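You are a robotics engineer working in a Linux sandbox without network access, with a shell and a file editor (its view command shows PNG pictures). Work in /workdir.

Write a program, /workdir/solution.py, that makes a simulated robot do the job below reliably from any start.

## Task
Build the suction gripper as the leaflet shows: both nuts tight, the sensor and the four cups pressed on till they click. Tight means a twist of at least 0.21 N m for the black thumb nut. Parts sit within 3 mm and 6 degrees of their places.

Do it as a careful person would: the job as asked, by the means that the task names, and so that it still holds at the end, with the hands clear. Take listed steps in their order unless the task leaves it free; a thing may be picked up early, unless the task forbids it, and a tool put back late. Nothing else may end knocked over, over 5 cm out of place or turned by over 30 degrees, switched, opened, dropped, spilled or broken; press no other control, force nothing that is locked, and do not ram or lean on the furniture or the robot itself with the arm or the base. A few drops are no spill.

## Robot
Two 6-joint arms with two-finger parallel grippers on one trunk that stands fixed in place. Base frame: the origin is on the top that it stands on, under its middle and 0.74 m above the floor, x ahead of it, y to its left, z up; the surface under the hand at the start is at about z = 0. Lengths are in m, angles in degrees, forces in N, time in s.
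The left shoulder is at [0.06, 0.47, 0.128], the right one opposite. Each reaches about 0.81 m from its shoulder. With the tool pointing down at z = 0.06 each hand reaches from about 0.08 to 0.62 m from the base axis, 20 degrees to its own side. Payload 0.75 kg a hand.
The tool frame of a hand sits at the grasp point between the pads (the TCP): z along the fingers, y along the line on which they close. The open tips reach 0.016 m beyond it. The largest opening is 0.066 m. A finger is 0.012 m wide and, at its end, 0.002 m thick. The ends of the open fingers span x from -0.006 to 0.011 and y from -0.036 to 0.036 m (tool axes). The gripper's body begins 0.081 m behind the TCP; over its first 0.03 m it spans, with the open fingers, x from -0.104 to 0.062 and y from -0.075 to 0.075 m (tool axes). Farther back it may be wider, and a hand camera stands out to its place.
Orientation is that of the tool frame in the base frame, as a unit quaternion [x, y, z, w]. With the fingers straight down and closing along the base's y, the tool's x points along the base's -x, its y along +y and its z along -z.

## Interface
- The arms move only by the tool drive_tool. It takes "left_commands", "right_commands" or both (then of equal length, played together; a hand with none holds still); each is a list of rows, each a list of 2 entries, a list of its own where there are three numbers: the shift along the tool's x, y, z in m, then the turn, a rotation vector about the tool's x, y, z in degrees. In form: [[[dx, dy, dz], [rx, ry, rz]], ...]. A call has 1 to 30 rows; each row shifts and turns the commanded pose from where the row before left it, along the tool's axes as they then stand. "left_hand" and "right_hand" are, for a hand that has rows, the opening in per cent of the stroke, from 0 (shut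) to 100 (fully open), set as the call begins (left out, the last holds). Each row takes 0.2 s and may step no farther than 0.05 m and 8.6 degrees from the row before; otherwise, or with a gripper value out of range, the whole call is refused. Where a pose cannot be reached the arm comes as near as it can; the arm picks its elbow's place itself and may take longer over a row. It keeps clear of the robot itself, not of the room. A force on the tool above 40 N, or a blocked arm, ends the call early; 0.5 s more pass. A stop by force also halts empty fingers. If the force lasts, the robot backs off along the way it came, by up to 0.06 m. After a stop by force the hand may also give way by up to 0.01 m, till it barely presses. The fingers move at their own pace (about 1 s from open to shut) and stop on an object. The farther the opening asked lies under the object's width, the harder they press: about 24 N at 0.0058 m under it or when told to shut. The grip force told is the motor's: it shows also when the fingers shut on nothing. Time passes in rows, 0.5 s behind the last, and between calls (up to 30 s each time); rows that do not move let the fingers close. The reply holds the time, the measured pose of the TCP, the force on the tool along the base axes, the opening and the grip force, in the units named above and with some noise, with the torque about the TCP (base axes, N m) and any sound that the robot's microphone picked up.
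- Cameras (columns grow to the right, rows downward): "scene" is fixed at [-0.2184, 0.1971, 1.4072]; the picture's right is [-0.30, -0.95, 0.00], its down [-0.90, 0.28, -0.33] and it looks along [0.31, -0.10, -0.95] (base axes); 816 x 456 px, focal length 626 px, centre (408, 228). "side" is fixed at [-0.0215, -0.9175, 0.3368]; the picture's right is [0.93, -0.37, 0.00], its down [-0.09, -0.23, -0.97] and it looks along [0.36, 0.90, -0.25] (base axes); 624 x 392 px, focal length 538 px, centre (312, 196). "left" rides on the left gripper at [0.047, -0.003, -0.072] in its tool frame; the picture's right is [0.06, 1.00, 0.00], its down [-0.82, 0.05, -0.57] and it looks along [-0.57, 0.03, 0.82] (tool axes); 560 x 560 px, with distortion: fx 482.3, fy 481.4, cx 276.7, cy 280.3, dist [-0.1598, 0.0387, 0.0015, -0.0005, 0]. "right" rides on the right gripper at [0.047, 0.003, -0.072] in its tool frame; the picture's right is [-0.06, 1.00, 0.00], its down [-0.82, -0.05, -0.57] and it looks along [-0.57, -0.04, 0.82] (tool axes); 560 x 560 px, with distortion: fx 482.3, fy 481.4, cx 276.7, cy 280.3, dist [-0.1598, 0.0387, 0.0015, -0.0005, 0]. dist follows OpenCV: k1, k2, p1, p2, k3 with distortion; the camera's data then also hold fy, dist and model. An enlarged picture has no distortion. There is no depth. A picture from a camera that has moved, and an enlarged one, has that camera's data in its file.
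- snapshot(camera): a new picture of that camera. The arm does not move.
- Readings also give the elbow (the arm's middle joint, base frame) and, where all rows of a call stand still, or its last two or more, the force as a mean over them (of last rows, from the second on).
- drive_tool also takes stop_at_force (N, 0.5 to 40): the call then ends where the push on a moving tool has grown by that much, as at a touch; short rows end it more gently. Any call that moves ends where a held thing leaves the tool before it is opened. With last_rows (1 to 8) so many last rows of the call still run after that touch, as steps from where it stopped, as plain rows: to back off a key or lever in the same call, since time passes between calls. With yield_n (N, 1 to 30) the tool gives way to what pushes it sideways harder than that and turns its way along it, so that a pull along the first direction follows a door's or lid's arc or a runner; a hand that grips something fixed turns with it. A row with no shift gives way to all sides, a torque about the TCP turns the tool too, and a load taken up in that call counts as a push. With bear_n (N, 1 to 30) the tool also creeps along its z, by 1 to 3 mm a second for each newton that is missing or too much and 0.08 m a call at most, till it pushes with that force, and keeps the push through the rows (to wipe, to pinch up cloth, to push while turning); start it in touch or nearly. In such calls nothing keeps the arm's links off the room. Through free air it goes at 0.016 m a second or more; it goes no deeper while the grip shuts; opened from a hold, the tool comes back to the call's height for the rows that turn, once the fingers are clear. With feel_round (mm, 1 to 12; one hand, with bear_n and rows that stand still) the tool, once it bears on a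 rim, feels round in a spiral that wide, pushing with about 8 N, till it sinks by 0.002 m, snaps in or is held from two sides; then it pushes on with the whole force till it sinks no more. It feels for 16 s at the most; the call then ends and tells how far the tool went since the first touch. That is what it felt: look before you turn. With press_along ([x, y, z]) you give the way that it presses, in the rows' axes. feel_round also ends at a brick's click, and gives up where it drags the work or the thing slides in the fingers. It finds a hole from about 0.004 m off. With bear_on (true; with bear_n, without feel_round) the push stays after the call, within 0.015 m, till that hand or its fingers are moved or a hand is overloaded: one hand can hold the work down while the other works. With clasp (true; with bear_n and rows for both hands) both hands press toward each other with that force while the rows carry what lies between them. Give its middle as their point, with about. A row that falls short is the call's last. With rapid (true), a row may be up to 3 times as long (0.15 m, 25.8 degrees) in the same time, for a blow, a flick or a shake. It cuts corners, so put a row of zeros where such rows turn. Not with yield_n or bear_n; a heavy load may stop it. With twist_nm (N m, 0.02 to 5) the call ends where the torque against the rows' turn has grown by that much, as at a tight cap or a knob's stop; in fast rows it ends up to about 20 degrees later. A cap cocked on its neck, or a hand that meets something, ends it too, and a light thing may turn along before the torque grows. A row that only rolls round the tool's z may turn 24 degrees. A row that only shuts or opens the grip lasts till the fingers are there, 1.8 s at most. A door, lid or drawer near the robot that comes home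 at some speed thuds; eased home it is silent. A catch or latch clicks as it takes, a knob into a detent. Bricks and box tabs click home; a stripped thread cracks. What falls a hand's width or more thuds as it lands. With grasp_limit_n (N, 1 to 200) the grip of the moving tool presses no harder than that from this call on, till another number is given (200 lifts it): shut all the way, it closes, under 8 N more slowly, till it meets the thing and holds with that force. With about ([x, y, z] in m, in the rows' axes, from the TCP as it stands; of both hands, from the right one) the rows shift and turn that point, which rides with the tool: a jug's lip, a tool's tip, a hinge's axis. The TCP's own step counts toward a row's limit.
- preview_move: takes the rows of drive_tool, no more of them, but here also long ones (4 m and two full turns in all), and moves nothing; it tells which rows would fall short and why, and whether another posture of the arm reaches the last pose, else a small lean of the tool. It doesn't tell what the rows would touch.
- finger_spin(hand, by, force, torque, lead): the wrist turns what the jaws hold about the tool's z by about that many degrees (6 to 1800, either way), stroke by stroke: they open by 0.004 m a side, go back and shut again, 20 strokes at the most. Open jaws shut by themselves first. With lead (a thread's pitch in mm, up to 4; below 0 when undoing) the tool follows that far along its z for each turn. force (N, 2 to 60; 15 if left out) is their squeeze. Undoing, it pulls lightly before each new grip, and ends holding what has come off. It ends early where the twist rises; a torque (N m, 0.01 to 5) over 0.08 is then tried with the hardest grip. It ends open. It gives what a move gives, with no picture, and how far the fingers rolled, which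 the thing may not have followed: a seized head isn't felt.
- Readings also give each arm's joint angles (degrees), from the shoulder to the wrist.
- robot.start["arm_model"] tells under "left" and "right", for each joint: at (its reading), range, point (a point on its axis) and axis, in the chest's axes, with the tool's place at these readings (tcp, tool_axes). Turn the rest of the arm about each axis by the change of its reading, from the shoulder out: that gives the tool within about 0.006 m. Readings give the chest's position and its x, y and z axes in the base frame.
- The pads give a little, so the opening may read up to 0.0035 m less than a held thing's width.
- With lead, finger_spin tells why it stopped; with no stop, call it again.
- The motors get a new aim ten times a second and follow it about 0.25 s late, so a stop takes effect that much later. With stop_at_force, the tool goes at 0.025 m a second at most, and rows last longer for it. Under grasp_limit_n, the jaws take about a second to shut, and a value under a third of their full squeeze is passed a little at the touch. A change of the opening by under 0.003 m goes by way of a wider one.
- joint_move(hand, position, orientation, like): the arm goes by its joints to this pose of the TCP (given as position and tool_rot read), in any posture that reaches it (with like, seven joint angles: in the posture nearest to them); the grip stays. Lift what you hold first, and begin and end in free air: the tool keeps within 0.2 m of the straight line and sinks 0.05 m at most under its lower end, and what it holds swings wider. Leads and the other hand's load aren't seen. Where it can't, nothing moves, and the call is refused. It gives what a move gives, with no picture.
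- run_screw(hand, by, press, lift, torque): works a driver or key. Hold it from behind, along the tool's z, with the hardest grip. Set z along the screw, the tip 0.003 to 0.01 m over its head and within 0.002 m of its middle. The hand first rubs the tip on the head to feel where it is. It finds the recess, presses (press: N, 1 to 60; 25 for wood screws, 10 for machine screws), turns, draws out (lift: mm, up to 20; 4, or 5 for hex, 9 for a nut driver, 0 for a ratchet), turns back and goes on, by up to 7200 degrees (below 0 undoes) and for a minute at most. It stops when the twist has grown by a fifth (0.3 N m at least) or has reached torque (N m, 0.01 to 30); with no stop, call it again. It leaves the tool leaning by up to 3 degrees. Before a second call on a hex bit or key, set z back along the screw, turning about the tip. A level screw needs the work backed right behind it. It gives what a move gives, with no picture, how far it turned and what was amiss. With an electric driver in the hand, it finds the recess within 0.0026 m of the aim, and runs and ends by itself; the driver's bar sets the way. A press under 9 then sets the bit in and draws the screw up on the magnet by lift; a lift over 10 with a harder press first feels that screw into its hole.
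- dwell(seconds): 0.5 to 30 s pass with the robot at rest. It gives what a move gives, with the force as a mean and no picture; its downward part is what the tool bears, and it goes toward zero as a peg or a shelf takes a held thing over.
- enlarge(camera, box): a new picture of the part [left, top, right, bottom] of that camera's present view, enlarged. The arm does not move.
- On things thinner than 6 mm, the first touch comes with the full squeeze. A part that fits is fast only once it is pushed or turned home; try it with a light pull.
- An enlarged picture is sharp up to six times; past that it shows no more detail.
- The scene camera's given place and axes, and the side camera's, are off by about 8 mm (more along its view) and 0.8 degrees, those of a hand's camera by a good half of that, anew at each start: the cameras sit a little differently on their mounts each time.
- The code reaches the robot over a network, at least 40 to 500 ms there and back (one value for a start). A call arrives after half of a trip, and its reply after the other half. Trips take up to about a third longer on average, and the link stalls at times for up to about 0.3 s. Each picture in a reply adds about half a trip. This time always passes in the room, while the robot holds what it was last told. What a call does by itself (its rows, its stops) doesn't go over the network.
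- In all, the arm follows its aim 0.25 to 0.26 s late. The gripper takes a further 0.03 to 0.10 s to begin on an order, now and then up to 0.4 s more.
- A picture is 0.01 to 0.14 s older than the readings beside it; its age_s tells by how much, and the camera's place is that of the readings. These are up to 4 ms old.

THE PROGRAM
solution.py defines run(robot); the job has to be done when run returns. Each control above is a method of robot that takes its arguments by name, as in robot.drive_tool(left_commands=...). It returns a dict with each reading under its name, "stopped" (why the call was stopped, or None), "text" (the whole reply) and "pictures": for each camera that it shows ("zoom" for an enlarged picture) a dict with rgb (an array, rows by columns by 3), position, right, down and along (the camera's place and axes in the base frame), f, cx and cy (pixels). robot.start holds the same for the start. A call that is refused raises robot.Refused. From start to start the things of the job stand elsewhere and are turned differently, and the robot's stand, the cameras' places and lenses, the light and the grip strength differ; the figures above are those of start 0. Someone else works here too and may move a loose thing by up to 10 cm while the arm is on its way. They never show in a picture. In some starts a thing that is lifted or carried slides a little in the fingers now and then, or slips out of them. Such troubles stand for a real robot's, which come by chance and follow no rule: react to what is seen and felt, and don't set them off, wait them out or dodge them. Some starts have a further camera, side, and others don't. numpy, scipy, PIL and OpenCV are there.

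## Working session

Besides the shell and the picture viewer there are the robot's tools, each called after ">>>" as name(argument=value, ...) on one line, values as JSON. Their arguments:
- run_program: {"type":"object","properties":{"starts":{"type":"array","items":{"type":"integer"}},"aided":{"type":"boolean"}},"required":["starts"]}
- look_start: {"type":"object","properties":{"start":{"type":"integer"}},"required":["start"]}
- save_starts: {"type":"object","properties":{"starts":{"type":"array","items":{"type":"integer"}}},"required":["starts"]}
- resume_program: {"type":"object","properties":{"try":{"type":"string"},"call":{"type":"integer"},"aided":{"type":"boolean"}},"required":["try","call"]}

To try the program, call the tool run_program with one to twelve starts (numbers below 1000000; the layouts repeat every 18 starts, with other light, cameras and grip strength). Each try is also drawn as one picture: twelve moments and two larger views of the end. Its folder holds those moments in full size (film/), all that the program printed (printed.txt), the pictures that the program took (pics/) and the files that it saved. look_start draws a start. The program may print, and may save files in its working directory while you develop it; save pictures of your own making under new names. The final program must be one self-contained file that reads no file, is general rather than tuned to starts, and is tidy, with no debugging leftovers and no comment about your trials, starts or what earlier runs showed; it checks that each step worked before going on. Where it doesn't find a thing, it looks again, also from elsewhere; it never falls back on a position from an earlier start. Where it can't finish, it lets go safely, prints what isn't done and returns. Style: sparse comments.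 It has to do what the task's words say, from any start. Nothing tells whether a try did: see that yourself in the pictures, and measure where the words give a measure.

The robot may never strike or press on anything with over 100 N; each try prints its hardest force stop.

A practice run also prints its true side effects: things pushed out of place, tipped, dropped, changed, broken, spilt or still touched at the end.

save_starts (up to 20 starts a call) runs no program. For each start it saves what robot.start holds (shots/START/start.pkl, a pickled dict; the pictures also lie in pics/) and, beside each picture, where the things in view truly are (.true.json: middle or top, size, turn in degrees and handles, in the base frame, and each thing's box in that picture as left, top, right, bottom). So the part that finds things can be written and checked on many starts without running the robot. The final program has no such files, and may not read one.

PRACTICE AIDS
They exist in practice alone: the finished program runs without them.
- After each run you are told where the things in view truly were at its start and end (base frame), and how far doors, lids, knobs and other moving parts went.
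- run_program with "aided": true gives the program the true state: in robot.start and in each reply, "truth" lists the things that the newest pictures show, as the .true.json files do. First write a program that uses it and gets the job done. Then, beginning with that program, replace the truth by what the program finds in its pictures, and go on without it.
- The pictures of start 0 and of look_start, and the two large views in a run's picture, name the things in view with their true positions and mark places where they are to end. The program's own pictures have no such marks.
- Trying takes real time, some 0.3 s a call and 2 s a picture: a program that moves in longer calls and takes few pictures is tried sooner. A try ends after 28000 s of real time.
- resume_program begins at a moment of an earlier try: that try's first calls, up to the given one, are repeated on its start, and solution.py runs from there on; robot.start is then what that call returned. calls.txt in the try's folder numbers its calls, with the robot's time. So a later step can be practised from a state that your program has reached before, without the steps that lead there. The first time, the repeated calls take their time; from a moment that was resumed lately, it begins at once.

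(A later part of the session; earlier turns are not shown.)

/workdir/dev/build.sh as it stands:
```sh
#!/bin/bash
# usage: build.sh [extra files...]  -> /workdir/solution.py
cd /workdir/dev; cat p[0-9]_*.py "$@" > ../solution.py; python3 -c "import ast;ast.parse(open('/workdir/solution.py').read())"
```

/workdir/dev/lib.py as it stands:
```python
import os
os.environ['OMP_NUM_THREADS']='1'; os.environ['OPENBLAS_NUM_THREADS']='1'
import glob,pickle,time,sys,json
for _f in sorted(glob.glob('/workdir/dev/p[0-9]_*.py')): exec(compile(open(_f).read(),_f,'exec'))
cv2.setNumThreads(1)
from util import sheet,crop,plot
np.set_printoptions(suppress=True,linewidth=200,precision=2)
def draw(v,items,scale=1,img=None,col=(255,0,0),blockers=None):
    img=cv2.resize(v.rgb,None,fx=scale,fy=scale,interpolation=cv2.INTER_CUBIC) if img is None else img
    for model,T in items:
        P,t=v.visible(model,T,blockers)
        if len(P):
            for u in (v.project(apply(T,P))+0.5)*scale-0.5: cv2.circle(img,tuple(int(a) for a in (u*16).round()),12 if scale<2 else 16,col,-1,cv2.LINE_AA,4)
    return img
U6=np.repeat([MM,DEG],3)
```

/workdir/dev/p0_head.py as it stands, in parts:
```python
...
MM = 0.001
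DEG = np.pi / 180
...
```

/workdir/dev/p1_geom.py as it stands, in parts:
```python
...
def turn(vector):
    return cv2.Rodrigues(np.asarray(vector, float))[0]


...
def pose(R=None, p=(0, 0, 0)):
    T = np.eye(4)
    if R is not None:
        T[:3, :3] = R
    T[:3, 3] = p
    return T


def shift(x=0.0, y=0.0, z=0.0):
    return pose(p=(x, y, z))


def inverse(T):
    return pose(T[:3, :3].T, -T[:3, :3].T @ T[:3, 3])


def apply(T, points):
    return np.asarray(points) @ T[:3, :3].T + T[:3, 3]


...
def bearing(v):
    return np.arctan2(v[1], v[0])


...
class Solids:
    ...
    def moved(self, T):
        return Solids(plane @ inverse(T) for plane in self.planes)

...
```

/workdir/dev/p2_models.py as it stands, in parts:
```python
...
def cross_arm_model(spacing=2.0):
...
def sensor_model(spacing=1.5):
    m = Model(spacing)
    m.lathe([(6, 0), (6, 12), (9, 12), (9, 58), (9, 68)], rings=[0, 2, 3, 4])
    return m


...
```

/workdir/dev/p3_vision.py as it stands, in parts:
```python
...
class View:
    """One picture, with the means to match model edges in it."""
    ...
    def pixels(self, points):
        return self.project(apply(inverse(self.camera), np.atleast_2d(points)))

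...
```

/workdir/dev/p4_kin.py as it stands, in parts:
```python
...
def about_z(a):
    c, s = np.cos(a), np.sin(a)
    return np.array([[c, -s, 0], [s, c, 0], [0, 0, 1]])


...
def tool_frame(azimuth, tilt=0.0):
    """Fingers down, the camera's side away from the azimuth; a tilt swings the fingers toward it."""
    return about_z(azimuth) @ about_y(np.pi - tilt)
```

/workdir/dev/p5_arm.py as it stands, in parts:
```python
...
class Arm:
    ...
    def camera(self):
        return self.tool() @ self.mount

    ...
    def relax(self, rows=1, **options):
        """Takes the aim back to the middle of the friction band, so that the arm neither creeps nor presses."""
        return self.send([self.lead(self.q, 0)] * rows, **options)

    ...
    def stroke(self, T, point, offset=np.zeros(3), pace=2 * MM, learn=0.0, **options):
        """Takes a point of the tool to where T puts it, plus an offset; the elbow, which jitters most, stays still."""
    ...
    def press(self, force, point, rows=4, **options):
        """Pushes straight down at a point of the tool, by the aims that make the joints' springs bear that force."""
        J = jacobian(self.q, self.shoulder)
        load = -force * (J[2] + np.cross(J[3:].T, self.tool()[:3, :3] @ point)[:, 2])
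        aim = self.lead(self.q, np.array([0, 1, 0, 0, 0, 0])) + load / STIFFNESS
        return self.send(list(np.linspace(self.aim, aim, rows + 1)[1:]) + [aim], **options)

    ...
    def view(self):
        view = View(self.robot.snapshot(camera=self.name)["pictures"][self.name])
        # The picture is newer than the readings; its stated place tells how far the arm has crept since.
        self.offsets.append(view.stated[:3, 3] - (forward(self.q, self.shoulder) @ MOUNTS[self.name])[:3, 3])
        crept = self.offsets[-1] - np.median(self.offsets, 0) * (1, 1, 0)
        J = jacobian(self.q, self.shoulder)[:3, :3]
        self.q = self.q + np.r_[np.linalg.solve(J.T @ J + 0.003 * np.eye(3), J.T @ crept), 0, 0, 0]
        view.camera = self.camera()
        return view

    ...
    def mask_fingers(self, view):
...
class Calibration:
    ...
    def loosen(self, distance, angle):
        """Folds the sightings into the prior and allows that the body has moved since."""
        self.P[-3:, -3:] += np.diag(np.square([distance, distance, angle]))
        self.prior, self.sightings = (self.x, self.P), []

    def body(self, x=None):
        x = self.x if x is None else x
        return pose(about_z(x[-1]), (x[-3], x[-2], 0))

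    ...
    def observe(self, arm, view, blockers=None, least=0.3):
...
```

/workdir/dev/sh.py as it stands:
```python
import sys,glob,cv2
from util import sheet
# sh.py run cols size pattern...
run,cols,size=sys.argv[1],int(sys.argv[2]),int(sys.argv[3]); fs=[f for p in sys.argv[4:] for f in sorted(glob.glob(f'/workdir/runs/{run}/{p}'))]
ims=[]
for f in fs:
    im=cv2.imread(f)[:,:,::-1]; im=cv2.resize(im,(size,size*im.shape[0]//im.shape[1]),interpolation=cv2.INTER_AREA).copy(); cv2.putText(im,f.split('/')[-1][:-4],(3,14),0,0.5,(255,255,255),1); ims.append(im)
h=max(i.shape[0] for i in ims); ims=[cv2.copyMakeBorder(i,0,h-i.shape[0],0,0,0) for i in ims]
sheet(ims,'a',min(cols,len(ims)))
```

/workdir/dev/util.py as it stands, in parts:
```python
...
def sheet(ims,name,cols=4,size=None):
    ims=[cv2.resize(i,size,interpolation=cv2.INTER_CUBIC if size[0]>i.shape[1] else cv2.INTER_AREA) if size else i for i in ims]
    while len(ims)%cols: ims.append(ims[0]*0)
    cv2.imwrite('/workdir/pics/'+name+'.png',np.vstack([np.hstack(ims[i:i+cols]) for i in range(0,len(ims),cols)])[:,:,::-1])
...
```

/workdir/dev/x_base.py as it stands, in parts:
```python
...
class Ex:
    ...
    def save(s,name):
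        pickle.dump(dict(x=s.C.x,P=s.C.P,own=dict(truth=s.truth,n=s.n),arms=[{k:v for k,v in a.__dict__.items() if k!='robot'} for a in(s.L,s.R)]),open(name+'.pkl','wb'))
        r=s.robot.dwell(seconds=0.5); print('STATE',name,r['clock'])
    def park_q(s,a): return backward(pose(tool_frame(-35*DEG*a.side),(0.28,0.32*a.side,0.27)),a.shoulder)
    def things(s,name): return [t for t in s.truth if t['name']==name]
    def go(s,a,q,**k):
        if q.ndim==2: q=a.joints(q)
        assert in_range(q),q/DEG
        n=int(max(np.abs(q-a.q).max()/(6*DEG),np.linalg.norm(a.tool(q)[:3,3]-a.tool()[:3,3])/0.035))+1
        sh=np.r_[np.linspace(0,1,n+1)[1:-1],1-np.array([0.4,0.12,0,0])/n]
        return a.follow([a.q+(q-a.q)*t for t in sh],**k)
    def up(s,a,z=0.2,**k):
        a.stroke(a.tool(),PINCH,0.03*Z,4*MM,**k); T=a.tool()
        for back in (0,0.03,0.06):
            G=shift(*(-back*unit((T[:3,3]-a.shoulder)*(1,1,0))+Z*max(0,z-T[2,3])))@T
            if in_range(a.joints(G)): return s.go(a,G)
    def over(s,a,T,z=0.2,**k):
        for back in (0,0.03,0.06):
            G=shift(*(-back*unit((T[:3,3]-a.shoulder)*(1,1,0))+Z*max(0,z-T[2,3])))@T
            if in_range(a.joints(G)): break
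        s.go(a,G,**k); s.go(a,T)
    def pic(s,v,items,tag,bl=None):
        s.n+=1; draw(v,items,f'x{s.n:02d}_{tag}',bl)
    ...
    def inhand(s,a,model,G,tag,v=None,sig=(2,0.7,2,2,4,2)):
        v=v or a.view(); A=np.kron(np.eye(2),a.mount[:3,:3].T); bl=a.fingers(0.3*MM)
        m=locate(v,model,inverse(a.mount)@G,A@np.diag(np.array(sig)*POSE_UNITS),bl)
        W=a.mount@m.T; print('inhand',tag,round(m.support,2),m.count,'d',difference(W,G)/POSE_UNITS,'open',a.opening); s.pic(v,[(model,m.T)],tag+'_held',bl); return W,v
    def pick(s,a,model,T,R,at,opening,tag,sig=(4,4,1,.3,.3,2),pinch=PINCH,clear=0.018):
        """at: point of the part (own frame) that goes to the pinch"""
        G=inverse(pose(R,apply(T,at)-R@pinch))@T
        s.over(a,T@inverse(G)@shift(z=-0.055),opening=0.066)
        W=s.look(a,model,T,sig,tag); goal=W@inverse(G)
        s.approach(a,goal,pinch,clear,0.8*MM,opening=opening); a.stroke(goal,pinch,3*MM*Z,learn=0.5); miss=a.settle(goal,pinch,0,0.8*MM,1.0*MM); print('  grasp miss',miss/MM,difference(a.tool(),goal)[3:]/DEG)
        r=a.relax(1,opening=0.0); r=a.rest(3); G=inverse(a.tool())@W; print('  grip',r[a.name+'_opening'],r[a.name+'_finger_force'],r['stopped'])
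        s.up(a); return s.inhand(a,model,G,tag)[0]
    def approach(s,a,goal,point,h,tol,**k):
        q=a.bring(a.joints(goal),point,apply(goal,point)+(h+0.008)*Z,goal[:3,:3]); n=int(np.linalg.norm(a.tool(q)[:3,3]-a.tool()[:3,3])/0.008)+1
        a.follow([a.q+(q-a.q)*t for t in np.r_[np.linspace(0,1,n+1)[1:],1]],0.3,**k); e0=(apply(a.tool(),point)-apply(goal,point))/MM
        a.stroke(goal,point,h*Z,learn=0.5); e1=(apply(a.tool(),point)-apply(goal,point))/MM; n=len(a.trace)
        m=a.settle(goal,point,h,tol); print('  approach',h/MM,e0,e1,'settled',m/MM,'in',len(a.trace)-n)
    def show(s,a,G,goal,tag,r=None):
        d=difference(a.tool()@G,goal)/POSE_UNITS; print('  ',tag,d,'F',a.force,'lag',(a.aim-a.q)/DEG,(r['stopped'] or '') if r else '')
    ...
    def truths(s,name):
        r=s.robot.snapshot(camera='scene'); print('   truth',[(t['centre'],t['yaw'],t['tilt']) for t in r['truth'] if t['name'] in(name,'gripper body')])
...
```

```bash
cd /workdir; cut -c1-220 runs/013_start0/printed.txt | head -14; tail -60 runs/013_start0/calls.txt | head -5; grep -n -i "click\|sound\|hear" -r runs/01[13]_start0/calls.txt | head; python3 - <<'E'
import cv2
im=cv2.imread('/workdir/runs/013_start0/film.png'); print(im.shape)
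E
```

```text
  approach 5.0 [-0.19 -0.46 11.04] [ 0.33 -0.16  7.25] settled [0.14 1.19 1.43] in 8
green  4 [-0.51 -0.32 -1.24] [-1.1 -1.6  7.9] ['hardest press of base, trunk or arm so far:59 N', 'stops so far:6']
green  7 [-0.54 -0.44 -1.24] [-0.2  0.2  8. ] ['hardest press of base, trunk or arm so far:59 N', 'stops so far:6']
green  10 [-0.67 -0.73 -1.41] [ 1.   5.4 13.4] ['hardest press of base, trunk or arm so far:59 N', 'stops so far:6']
green  13 [-0.83 -1.44 -1.42] [ 0.9  4.1 14.1] ['hardest press of base, trunk or arm so far:59 N', 'stops so far:6']
green  16 [-0.92 -1.86 -1.48] [ 2.2  7.2 19.8] ['hardest press of base, trunk or arm so far:59 N', 'stops so far:6']
green  20 [-1.14 -2.84 -1.93] [ 2.8  9.5 23.9] ['hardest press of base, trunk or arm so far:59 N', 'stops so far:6']
green  25 [-4.08 -7.17 -3.3 ] [ 1.6  8.5 30.9] ['hardest press of base, trunk or arm so far:59 N', 'stops so far:6']
right stopped in row 5 (right hand): the force on the tool passed its limit at 40 N (the readings are from after the stop); the commanded pose is now the measured one
green  30 [-5.31 -8.85 -1.02] [0.2 0.9 3. ] ['hardest press of base, trunk or arm so far:59 N', 'stops so far:7, the hardest at 40 N']
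[([0.217, -0.052, 0.124], 0)]
  approach 5.0 [-0.49  0.1  17.25] [-1.18 -1.29  8.6 ] settled [-0.23 -0.88 -0.9 ] in 1
sheet  4 [0.17 0.02 0.53] [-0.2 -0.8  6.4] ['hardest press of base, trunk or arm so far:59 N', 'stops so far:7, the hardest at 40 N']
sheet  7 [ 0.24 -0.08  0.44] [ 0.4  0.2 10.1] ['hardest press of base, trunk or arm so far:59 N', 'stops so far:7, the hardest at 40 N']
330 544.8 s drive_tool
331 546.5 s drive_tool
332 548.2 s drive_tool
333 549.9 s drive_tool
334 551.6 s drive_tool
(1000, 1280, 3)
```

View /workdir/runs/013_start0/film.png

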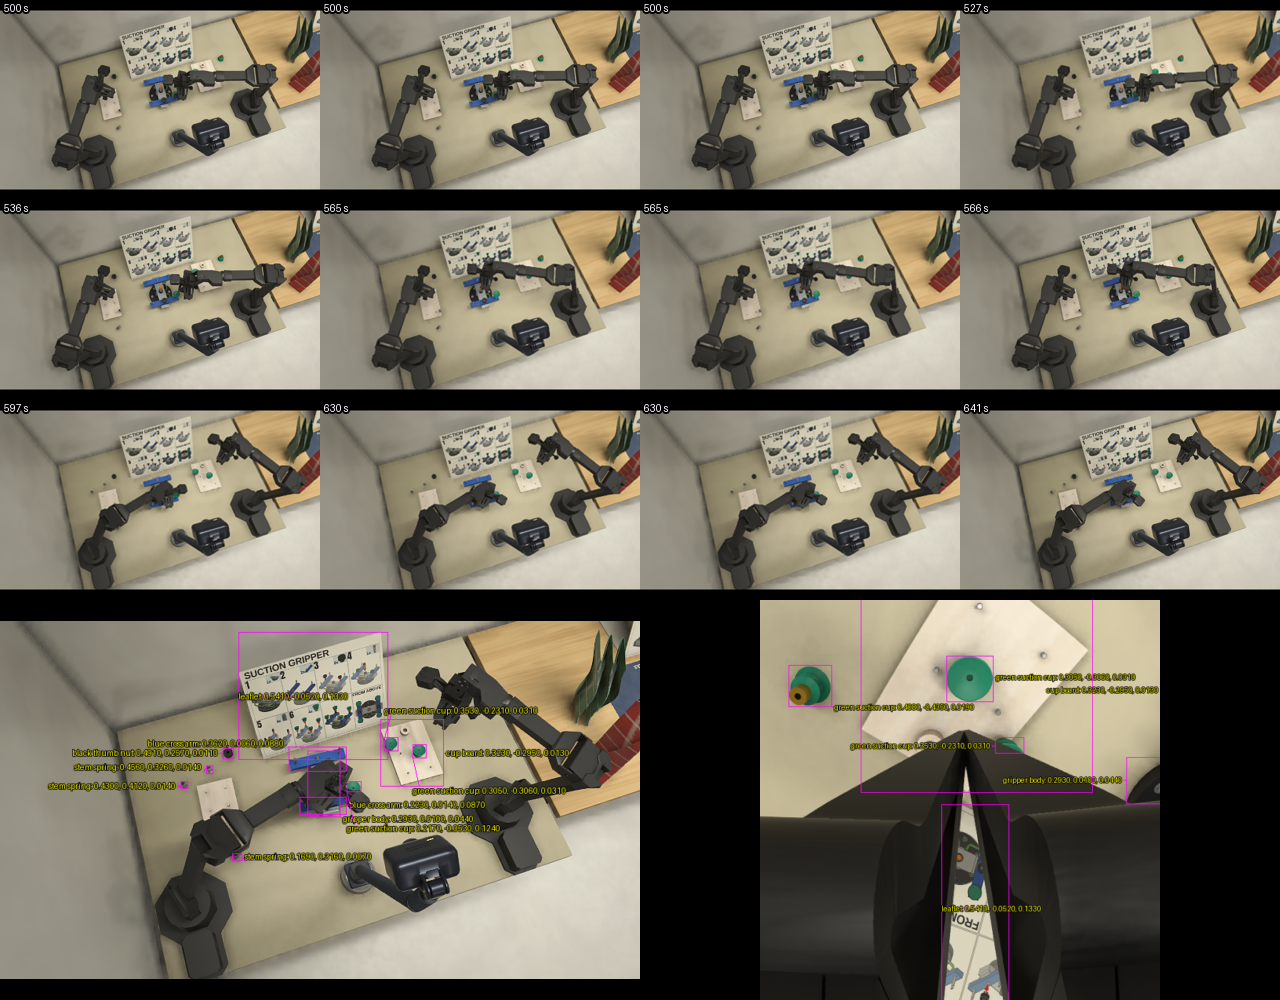

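```bash
cd /workdir; cut -c1-200 runs/011_start0/printed.txt | tail -42; sed -n '/^def run/,/^def roll/p' runs/011_start0/solution.py | cut -c1-260; cat shots/0/pics/000_scene.true.json | head -c 900
```

```text
inhand spring 0.01 85 d [-1.77 -0.42  0.09 -1.45  1.49  1.24] open 0.0
inhand spring 0.05 83 d [-0.69 -0.17  0.22 -0.64  1.28  0.53] open 0.0
body False 0.0 0 0.0
  approach 4.0 [2.05 6.95 6.5 ] [-2.71  1.23  6.44] settled [-0.07 -0.4   0.46] in 5
   down -3 [-2.73  0.34 -6.17 -0.48 -0.4  -0.52] F [-0.3  4.2  0.2] lag [ 0.05  0.2  -0.64 -0.28  0.27  0.03] 
   down -10 [ -0.7    0.76 -11.42  -0.39  -0.36  -0.21] F [ 1.4 -2.8  4.6] lag [-0.08  0.37 -0.64 -0.41  0.31  0.22] 
   down -20 [ -2.19   0.65 -22.79   0.23   0.01  -0.34] F [-0.5 -0.1  2.6] lag [-0.05  0.27 -0.71 -0.01  0.39 -0.09] 
inhand spring_in 0.2 102 d [ 0.96 -1.76  1.54 -2.63 -0.44  2.04] open 0.0
   truth [([0.291, 0.015, 0.044], -4.0, 0), ([0.43, 0.412, 0.014], 62.0, 0), ([0.456, 0.326, 0.014], -109.0, 0), ([0.169, 0.316, 0.007], -155.0, 90)]
look sensor 0.35 167 [ 377.4  -119.17   -4.36] d [-1.6  -0.17 -4.36  0.36 -0.03 -0.07]
  approach 30.0 [-1.39 -0.73 37.92] [ 0.22  0.61 30.8 ] settled [-0.22 -0.61 -0.8 ] in 0
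  grasp miss [0.34 0.49 0.79] [ 0.16 -0.08 -0.04]
  grip 0.0165 23.9 None
inhand sensor 0.34 144 d [ 0.66 -0.29 -0.64  0.24  3.47  0.09] open 0.0165
inhand sensor 0.39 144 d [ 0.07 -0.04  0.02  0.04  0.08 -0.01] open 0.0165
body True 0.44 335 12.68223630161013
  approach 4.0 [ 0.21 -1.8   7.08] [-0.12 -0.44  4.34] settled [ 0.12  0.44 -0.34] in 0
   down -3 [-0.05 -0.24 -3.45  0.08 -0.   -0.04] F [-1.  -2.3  4.5] lag [ 0.07 -0.09 -0.45 -0.01 -0.06 -0.02] 
   down -8 [ 0.38  0.78 -7.58 -0.05 -0.03  0.24] F [ 0.1 -1.2  1.4] lag [ 0.06 -0.02 -0.46 -0.02  0.2   0.28] 
   down -12 [  0.44   0.63 -12.88  -0.47   0.17   0.23] F [-1.  -3.   0.2] lag [ 0.08 -0.17 -0.44 -0.02  0.18  0.27] 
   down -16 [  0.34   0.78 -14.59  -0.57   0.22   0.25] F [-2.9 -5.7  1.1] lag [ 0.06  0.09 -0.47 -0.02  0.17  0.26] 
   down -22 [  1.61   2.69 -15.67  -0.28  -0.03   0.27] F [0.8 0.2 8.2] lag [ 0.05  0.55 -0.41  0.09  0.49  0.24] 
   down -28 [  1.42   2.7  -15.76  -0.47   0.19   0.15] F [ -4.8 -12.   11.3] lag [ 0.06  1.03 -0.09  0.03 -0.09  0.11] 
inhand sensor_in 0.34 144 d [ 1.44  0.37 -1.01 -0.52  2.5   0.15] open 0.0165
   truth [([0.291, 0.015, 0.044], -4.0, 0), ([0.291, 0.015, 0.096], -60.0, 0)]
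look cup 0.59 163 [ 230.02 -390.38   -2.86] d [-3.98 -0.38 -2.86  0.15  0.03 -0.12]
  approach 15.0 [-0.81 -1.15 23.14] [-0.77 -0.12 15.52] settled [ 0.77  0.12 -0.52] in 0
  grasp miss [0.61 0.31 0.1 ] [-0.14  0.17  0.05]
  grip 0.038 24.4 None
inhand cup 0.57 165 d [-0.16 -0.2  -0.45  0.47  0.08 -0.17] open 0.038
STATE cupheld 460.3
inhand cup 0.57 166 d [ 0.19 -0.02 -0.24 -0.    0.04  0.  ] open 0.038
body True 0.4 496 9.809698472077569
  approach 4.0 [-0.22  1.32 11.97] [-0.63  0.87  1.92] settled [-0.25  0.06 -0.97] in 2
   down -3 [ 0.99  1.92 -0.37  0.23 -0.28  0.01] F [ 0.  -2.4  5.2] lag [-0.04  0.44 -0.39  0.26 -0.11 -0.16] 
   down -7 [ 1.14  3.08 -0.7   0.33 -0.16  0.07] F [-2.6 -7.   7.3] lag [ 0.02  0.79 -0.25  0.03 -0.04  0.06] 
   down -11 [ 2.23  5.08 -1.29  0.3  -0.33 -0.13] F [-1.8 -5.8  8.9] lag [-0.08  0.99  0.01  0.36  0.15 -0.4 ] 
   down -16 [ 2.74  6.33 -1.6   0.03 -0.1   0.14] F [-0.5 -3.6 12.4] lag [0.03 1.4  0.26 0.09 0.11 0.02] 
   down -22 [ 3.87  9.23 -3.18 -0.39 -0.06  0.07] F [ 2.1 -0.2 15.7] lag [-0.05  1.67  0.6   0.29  0.37 -0.19] 
   down -28 [  2.25   4.73 -11.5   -2.85   0.77   0.2 ] F [ -3.5 -10.7  14.7] lag [-0.09  1.73  0.31  0.35 -0.46 -0.12] 
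inhand cup_in 0.55 203 d [ 6.12 -0.09 -3.92  0.02 10.82  0.01] open 0.038
   truth [([0.291, 0.015, 0.044], -4.0, 0), ([0.305, -0.306, 0.031], -120.0, 0), ([0.217, -0.049, 0.125], -69.0, 0), ([0.408, -0.435, 0.019], -173.0, 180), ([0.353, -0.231, 0.031], -77.0, 0)]
def run(robot):
    s=Ex(robot,'/workdir/runs/010_start0/snug.pkl'); L,R=s.L,s.R
    L.relax(3,opening=0.0,grasp_limit_n=200)
    for i in range(9):
        r=roll(L,4*DEG,1,4); t=robot.snapshot(camera='side')['truth']; print('  ',r['stopped'],(L.q[5]/DEG).round(1),((L.aim-L.q)[5]/DEG).round(2),r['left_torque'][2],r.get('left_mean torque'),L.opening,[(x['centre'][:2],x['yaw']) for x in t if x['name']=='gri
        if abs(r['left_torque'][2])>0.55: break
    s.say(r); L.relax(2,opening=0.045); s.up(L); s.C.loosen(4*MM,8*DEG)
    B=s.C.body()[:3,3]+0.045*Z; az=bearing(B-L.shoulder); Rr=tool_frame(az); s.go(L,pose(Rr,B+0.25*(Z*np.sin(67*DEG)-heading(az)*np.cos(67*DEG))-Rr@L.mount[:3,3]),opening=0.066)
    v=L.view(); L.mask_fingers(v); m=s.C.observe(L,v,None,0.2); print('body',m.good,m.support,s.C.x[-3:]/[MM,MM,DEG])
    A=s.look(L,cross_arm_model(),s.C.body()@pose(about_z(90*DEG),(-.07,0,.06)),(.5,.5,.5,.3,.3,2),'xarm',v); s.A=inverse(s.C.body())@A
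    def insert(a,M,G,top,az,tilt,tag,depths,**k):
        def place():
            p=apply(s.C.body(),top); Rr=tool_frame(az,tilt); Rr=turn(np.cross(Rr@G[:3,2],Z))@Rr; return pose(Rr,p-Rr@G[:3,3])
        s.over(a,shift(z=0.035)@place(),z=0.2)
        G,v=s.inhand(a,M,G,tag,sig=(1,.3,1,1,2,1)); a.mask_fingers(v); bl=M.solids.moved(inverse(a.mount)@G)
        for j in(-1,1): bl=bl+cross_arm_model().solids.moved(inverse(a.camera())@s.C.body()@pose(about_z(90*DEG),(j*.07,0,.06)))
        m=s.C.observe(a,v,bl,0.2); print('body',m.good,round(m.support,2),m.count,m.x@m.x); s.pic(v,[(s.C.model,m.T)],'body',bl)
        P=place(); pt=G[:3,3]; s.approach(a,P,pt,4*MM,0.6*MM)
        for z in depths:
            r=a.stroke(P,pt,z*MM*Z,1*MM); s.show(a,G,P@G,f'down {z}',r)
            if 'sound' in r['text'] or 'click' in r['text']: s.say(r)
        s.inhand(a,M,G,tag+'_in'); return P,G
    t=s.things('stem spring')[3]; T=pose(None,(*t['centre'][:2],0)); M=spring_model(); tilt=30*DEG
    G=s.pick(L,M,T,tool_frame(-0.3,tilt),np.array([0,0,0.020]),0.032,'spring',clear=0.018)
    top=apply(s.A,(-0.07,0,0.055)); insert(L,M,G,top,bearing(apply(s.C.body(),top)-L.shoulder),tilt,'spring',(-3,-10,-20))
    L.relax(2,opening=0.03); s.up(L); s.truths('stem spring'); s.go(L,s.park_q(L))
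    t=s.things('sheet sensor')[0]; T=pose(None,(*t['centre'][:2],0)); M=sensor_model(); tilt=15*DEG
    G=s.pick(R,M,T,tool_frame(bearing(T[:3,3]-R.shoulder),tilt),np.array([0,0,0.045]),0.034,'sensor',clear=0.03)
    insert(R,M,G,(0,0,0.073),bearing(s.C.body()[:3,3]-R.shoulder),tilt,'sensor',(-3,-8,-12,-16,-22,-28))
    R.relax(2,opening=0.03); s.up(R); s.truths('sheet sensor')
    t=s.things('green suction cup')[1]; T=pose(None,(*t['centre'][:2],0)); M=cup_model(); tilt=20*DEG
    G=s.pick(R,M,T,tool_frame(0.3,tilt),np.array([0,0,0.0365]),0.056,'cup',clear=0.015,pinch=np.array([0.0035,0,0.010]))
    s.save('cupheld')
    insert(R,M,G,top,bearing(apply(s.C.body(),top)-R.shoulder),tilt,'cup',(-3,-7,-11,-16,-22,-28))
    R.relax(2,opening=0.056); s.up(R); s.truths('green suction cup')
{"time_s": 0.0, "things": [{"name": "gripper body", "centre": [0.291, 0.017, 0.044], "size": [0.2, 0.14, 0.087], "yaw": -5.0, "tilt": 0, "foot_top_z": [0.0, 0.087], "box": [380, 166, 438, 250]}, {"name": "blue cross arm", "centre": [0.229, 0.131, 0.028], "size": [0.03, 0.17, 0.055], "yaw": -89.0, "tilt": 0, "foot_top_z": [0.0, 0.055], "box": [354, 216, 389, 287]}, {"name": "blue cross arm", "centre": [0.363, 0.213, 0.028], "size": [0.03, 0.17, 0.055], "yaw": -86.0, "tilt": 0, "foot_top_z": [0.0, 0.055], "box": [310, 188, 341, 245]}, {"name": "stem spring", "centre": [0.43, 0.412, 0.014], "size": [0.015, 0.015, 0.028], "yaw": 62.0, "tilt": 0, "foot_top_z": [0.0, 0.028], "box": [230, 204, 239, 213]}, {"name": "stem spring", "centre": [0.456, 0.326, 0.014], "size": [0.015, 0.015, 0.028], "yaw": -109.0, "tilt": 0, "foot_top_z": [0.0, 0.028], "box": [263, 184, 269, 192]}, {"name": "stem sprin
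```

```bash
cd /workdir/dev; cat > x_4.py <<'E'
_call=Arm.call
def call(self,control,**k):
    r=_call(self,control,**k)
    ex=[l for l in r['text'].split('\n') if l and not l.startswith(('left_','right_','chest','clock','hardest press','stops so far'))]
    if ex: print('    >>',r['clock'],ex)
    return r
Arm.call=call
def run(robot):
    s=Ex(robot,'/workdir/runs/010_start0/snug.pkl'); L,R=s.L,s.R
    L.relax(2,opening=0.045,grasp_limit_n=200); s.up(L); s.C.loosen(4*MM,4*DEG); s.go(L,s.park_q(L))
    s.A=pose(about_z(90*DEG),(-0.07,0,0.06))
    def insert(a,M,G,top,az,tilt,tag,depths,**k):
        def place():
            p=apply(s.C.body(),top); Rr=tool_frame(az,tilt); Rr=turn(np.cross(Rr@G[:3,2],Z))@Rr; return pose(Rr,p-Rr@G[:3,3])
        s.over(a,shift(z=0.035)@place(),z=0.2)
        G,v=s.inhand(a,M,G,tag,sig=(1,.3,1,1,2,1)); a.mask_fingers(v); bl=M.solids.moved(inverse(a.mount)@G)
        for j in(-1,1): bl=bl+cross_arm_model().solids.moved(inverse(a.camera())@s.C.body()@pose(about_z(90*DEG),(j*.07,0,.06)))
        m=s.C.observe(a,v,bl,0.2); print('body',m.good,round(m.support,2),m.count,m.x@m.x); s.pic(v,[(s.C.model,m.T)],'body',bl)
        P=place(); pt=G[:3,3]; s.approach(a,P,pt,4*MM,0.6*MM)
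        for z in depths:
            r=a.stroke(P,pt,z*MM*Z,1*MM); s.show(a,G,P@G,f'down {z}',r)
        return P,G
    t=s.things('sheet sensor')[0]; T=pose(None,(*t['centre'][:2],0)); M=sensor_model(); tilt=15*DEG
    G=s.pick(R,M,T,tool_frame(bearing(T[:3,3]-R.shoulder),tilt),np.array([0,0,0.045]),0.034,'sensor',clear=0.03)
    s.save('sensorheld')
    P,G=insert(R,M,G,(0,0,0.073),bearing(s.C.body()[:3,3]-R.shoulder),tilt,'sensor',(-5,-10,-13,-16))
    def tz(): return [(t['centre'],t['foot_top_z']) for t in robot.snapshot(camera='side')['truth'] if t['name'] in('sheet sensor',)]
    print(tz())
    for F in (3,6,9,12,16,20):
        R.press(F,G[:3,3]); s.show(R,G,P@G,f'press {F}'); print(tz())
    for F in (0,-3,-6,-9):
        R.press(F,G[:3,3]); s.show(R,G,P@G,f'press {F}'); print(tz())
    R.relax(2,opening=0.03); s.up(R); s.truths('sheet sensor')
E
./build.sh x_base.py x_4.py
```

```text
(no output)
```

>>> resume_program(try="010_start0", call=168, aided=true)

```text
start 0: the program ran to its end; ended at 371 s after 54 calls; force stops 0; side effects: none; picture: runs/014_start0/film.png
truly, at the start (base frame, m): gripper body middle [0.291, 0.017, 0.044], turned -5.0 degrees; blue cross arm middle [0.229, 0.131, 0.028], turned -89.0 degrees; blue cross arm middle [0.363, 0.213, 0.028], turned -86.0 degrees; stem spring middle [0.43, 0.412, 0.014], turned 62.0 degrees; stem spring middle [0.456, 0.326, 0.014], turned -109.0 degrees; stem spring middle [0.259, 0.279, 0.026], turned 18.0 degrees; stem spring middle [0.184, 0.314, 0.014], turned 28.0 degrees; black thumb nut middle [0.491, 0.257, 0.011], turned 106.0 degrees; black thumb nut middle [0.38, 0.431, 0.011], turned -101.0 degrees; green suction cup middle [0.305, -0.306, 0.031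], turned -120.0 degrees; green suction cup middle [0.234, -0.39, 0.019], turned -124.0 degrees; green suction cup middle [0.408, -0.435, 0.019], turned -173.0 degrees; green suction cup middle [0.353, -0.231, 0.031], turned -77.0 degrees; sheet sensor middle [0.379, -0.119, 0.034], turned -78.0 degrees; leaflet middle [0.541, -0.052, 0.133], turned -89.0 degrees; spring board middle [0.324, 0.327, 0.012], turned -93.0 degrees
truly, at the end (base frame, m): gripper body middle [0.291, 0.015, 0.044], turned -3.0 degrees; blue cross arm middle [0.222, 0.018, 0.088], turned 176.0 degrees; blue cross arm middle [0.361, 0.011, 0.088], turned 176.0 degrees; stem spring middle [0.43, 0.412, 0.014], turned 62.0 degrees; stem spring middle [0.456, 0.326, 0.014], turned -109.0 degrees; stem spring middle [0.259, 0.279, 0.026], turned 18.0 degrees; stem spring middle [0.184, 0.314, 0.014], turned 28.0 degrees; black thumb nut middle [0.491, 0.257, 0.011], turned 106.0 degrees; black thumb nut middle [0.222, 0.019, 0.087], turned -179.0 degrees; green suction cup middle [0.305, -0.306, 0.031], turned -120.0 degrees; green suction cup middle [0.234, -0.39, 0.019], turned -124.0 degrees; green suction cup middle [0.408, -0.435, 0.019], turned -173.0 degrees; green suction cup middle [0.353, -0.231, 0.031], turned -77.0 degrees; sheet sensor middle [0.291, 0.015, 0.096], turned -60.0 degrees; spring board middle [0.324, 0.327, 0.012], turned -93.0 degrees; leaflet middle [0.541, -0.052, 0.133], turned -89.0 degrees
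13])]
    >> 348.6 ["right joints allow a turn about the tool's z of: [170.0, -170.0]"]
   press 6 [ -0.17  -0.62 -13.    -0.9    0.29   0.02] F [-1.8 -3.   5.8] lag [-0.08  0.64  0.11 -0.01  0.46  0.03] 
[([0.291, 0.015, 0.096], [0.062, 0.13])]
    >> 350.6 ["right joints allow a turn about the tool's z of: [170.0, -170.0]"]
   press 9 [ -0.14  -0.72 -13.18  -1.     0.14   0.04] F [ 4.9  9.8 16.2] lag [-0.08  1.03  0.27 -0.08  0.79  0.02] 
[([0.291, 0.015, 0.096], [0.062, 0.13])]
    >> 352.7 ["right joints allow a turn about the tool's z of: [170.0, -170.0]"]
   press 12 [ -0.46  -1.2  -13.91  -1.12   0.21   0.05] F [ 1.6  4.1 12.2] lag [-0.01  1.35  0.47 -0.33  0.98  0.13] 
[([0.291, 0.015, 0.096], [0.062, 0.13])]
    >> 354.7 ["right joints allow a turn about the tool's z of: [170.0, -170.0]"]
   press 16 [ -1.8   -4.77 -18.82  -2.16   0.33   0.06] F [ 3.5  9.9 15.2] lag [-0.13  1.58  0.52 -0.04  0.97 -0.07] 
[([0.291, 0.015, 0.096], [0.062, 0.13])]
    >> 356.7 ["right joints allow a turn about the tool's z of: [170.0, -170.0]"]
   press 20 [ -4.76 -11.21 -29.11  -3.88   1.14   0.06] F [ 3.8  9.2 15.7] lag [ 0.01  1.64  0.54 -0.38  0.92  0.14] 
[([0.291, 0.015, 0.096], [0.062, 0.13])]
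    >> 358.7 ["right joints allow a turn about the tool's z of: [170.0, -170.0]"]
   press 0 [ -4.75 -11.33 -29.12  -4.02   1.01   0.09] F [ 0.5 -1.1  5.6] lag [-0.08 -0.04 -0.43  0.18  0.01  0.04] 
[([0.291, 0.015, 0.096], [0.062, 0.13])]
    >> 360.8 ["right joints allow a turn about the tool's z of: [170.0, -170.0]"]
   press -3 [ -4.81 -11.48 -29.1   -4.07   1.03   0.09] F [-3.  -7.2 -2.9] lag [-0.   -0.36 -0.72  0.01 -0.13  0.13] 
[([0.291, 0.015, 0.096], [0.062, 0.13])]
    >> 362.8 ["right joints allow a turn about the tool's z of: [170.0, -170.0]"]
   press -6 [ -4.84 -11.49 -29.12  -4.24   1.11   0.09] F [-1.  -4.1 -1.1] lag [-0.   -0.85 -0.71  0.04 -0.54  0.12] 
[([0.291, 0.015, 0.096], [0.062, 0.13])]
    >> 364.7 ["right joints allow a turn about the tool's z of: [170.0, -170.0]"]
   press -9 [ -4.9  -11.51 -28.98  -4.24   1.24   0.02] F [ -5.8 -10.9  -7.9] lag [ 0.05 -1.05 -1.17 -0.03 -0.48  0.13] 
[([0.291, 0.015, 0.096], [0.062, 0.13])]
    >> 366.1 ["right joints allow a turn about the tool's z of: [170.0, -170.0]"]
    >> 368.4 ["right joints allow a turn about the tool's z of: [170.0, -170.0]"]
    >> 370.3 ["right joints allow a turn about the tool's z of: [170.0, -170.0]"]
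   truth [([0.291, 0.015, 0.044], -3.0, 0), ([0.291, 0.015, 0.096], -60.0, 0)]
```

```bash
cd /workdir; grep -v "joints allow a turn about the tool's z of: \[[-0-9., ]*\]\"\]$" runs/014_start0/printed.txt | cut -c1-260 | head -30; cd dev; python3 sh.py 014_start0 4 320 'x*.png'; ls ../runs/004_start0/pics | head -50
```

```text
look sensor 0.35 167 [ 377.34 -119.29   -4.17] d [-1.66 -0.29 -4.17  0.4   0.06 -0.07]
  approach 30.0 [-1.4  -0.62 38.82] [ 1.18  0.97 32.12] settled [0.4  0.66 0.47] in 1
  grasp miss [-0.13 -0.37  0.08] [ 1.34 -1.21  0.73]
  grip 0.0168 24.0 None
inhand sensor 0.43 151 d [-0.41 -0.12 -2.09  0.38 -0.93 -0.12] open 0.0168
STATE sensorheld 324.8
inhand sensor 0.42 152 d [ 0.11  0.03 -0.26 -0.05 -0.03  0.01] open 0.0168
body True 0.43 319 2.0706665590262925
  approach 4.0 [-1.1  -1.01  8.09] [0.04 0.4  4.93] settled [-0.04 -0.4  -0.93] in 0
   down -5 [ 0.14  0.52 -1.18  0.59 -0.02 -0.1 ] F [-2.2 -4.9  5.1] lag [ 0.1   0.52 -0.73 -0.25  0.33  0.12] 
   down -10 [ 0.86  1.57 -1.52  0.69 -0.07 -0.12] F [-4.1 -5.9  7.8] lag [ 0.12  0.78 -0.31 -0.25  0.05  0.12] 
   down -13 [ 0.96  2.23 -1.74  0.64 -0.15 -0.05] F [ 0.2 -2.3 10.1] lag [ 0.06  1.06 -0.3  -0.14  0.11  0.08] 
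    >> 344.7 ["right joints allow a turn about the tool's z of: [170.0, -170.0]", 'heard: snap']
   down -16 [ -0.15  -0.42 -12.99  -0.71   0.4   -0.  ] F [-3.3 -9.   2.6] lag [ 0.03  0.41 -0.65 -0.04  0.03  0.05] 
[([0.291, 0.015, 0.096], [0.062, 0.13])]
   press 3 [ -0.22  -0.58 -12.98  -0.76   0.42  -0.01] F [-1.3 -3.7  4.8] lag [ 0.    0.33 -0.22 -0.12  0.26  0.12] 
[([0.291, 0.015, 0.096], [0.062, 0.13])]
   press 6 [ -0.17  -0.62 -13.    -0.9    0.29   0.02] F [-1.8 -3.   5.8] lag [-0.08  0.64  0.11 -0.01  0.46  0.03] 
[([0.291, 0.015, 0.096], [0.062, 0.13])]
   press 9 [ -0.14  -0.72 -13.18  -1.     0.14   0.04] F [ 4.9  9.8 16.2] lag [-0.08  1.03  0.27 -0.08  0.79  0.02] 
[([0.291, 0.015, 0.096], [0.062, 0.13])]
   press 12 [ -0.46  -1.2  -13.91  -1.12   0.21   0.05] F [ 1.6  4.1 12.2] lag [-0.01  1.35  0.47 -0.33  0.98  0.13] 
[([0.291, 0.015, 0.096], [0.062, 0.13])]
   press 16 [ -1.8   -4.77 -18.82  -2.16   0.33   0.06] F [ 3.5  9.9 15.2] lag [-0.13  1.58  0.52 -0.04  0.97 -0.07] 
[([0.291, 0.015, 0.096], [0.062, 0.13])]
   press 20 [ -4.76 -11.21 -29.11  -3.88   1.14   0.06] F [ 3.8  9.2 15.7] lag [ 0.01  1.64  0.54 -0.38  0.92  0.14] 
[([0.291, 0.015, 0.096], [0.062, 0.13])]
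   press 0 [ -4.75 -11.33 -29.12  -4.02   1.01   0.09] F [ 0.5 -1.1  5.6] lag [-0.08 -0.04 -0.43  0.18  0.01  0.04] 
[([0.291, 0.015, 0.096], [0.062, 0.13])]
   press -3 [ -4.81 -11.48 -29.1   -4.07   1.03   0.09] F [-3.  -7.2 -2.9] lag [-0.   -0.36 -0.72  0.01 -0.13  0.13] 
000_left.json
000_left.png
000_right.json
000_right.png
000_scene.json
000_scene.png
000_side.json
000_side.png
003_scene.json
003_scene.png
006_left.json
006_left.png
011_left.json
011_left.png
016_left.json
016_left.png
020_left.json
020_left.png
025_left.json
025_left.png
030_left.json
030_left.png
035_left.json
035_left.png
039_left.json
039_left.png
044_left.json
044_left.png
049_left.json
049_left.png
054_right.json
054_right.png
058_right.json
058_right.png
063_right.json
063_right.png
068_right.json
068_right.png
073_right.json
073_right.png
077_right.json
077_right.png
082_right.json
082_right.png
087_left.json
087_left.png
092_right.json
092_right.png
```

```bash
cd /workdir/dev; python3 - <<'E'
from lib import *
ims=[]
for s in (1,2,3,5,7,10,13,16):
    d=pickle.load(open(f'/workdir/shots/{s}/start.pkl','rb')); ims.append(d['pictures']['left']['rgb'])
sheet(ims,'a',4,(350,350))
ims=[]
for s in range(18):
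    d=pickle.load(open(f'/workdir/shots/{s}/start.pkl','rb')); p=d['pictures']['scene']; v=View(p)
    xs,ys=np.meshgrid(np.arange(0.70,-0.1,-0.003),np.arange(0.66,-0.66,-0.003),indexing='ij')
    u=v.pixels(np.c_[xs.ravel(),ys.ravel(),0*xs.ravel()]).reshape(*xs.shape,2).astype(np.float32)
    im=cv2.remap(v.rgb,u[...,0],u[...,1],cv2.INTER_LINEAR); cv2.putText(im,str(s),(3,14),0,0.5,(255,0,0),1); ims.append(im)
sheet(ims,'b',3)
E
```

```text
(no output)
```

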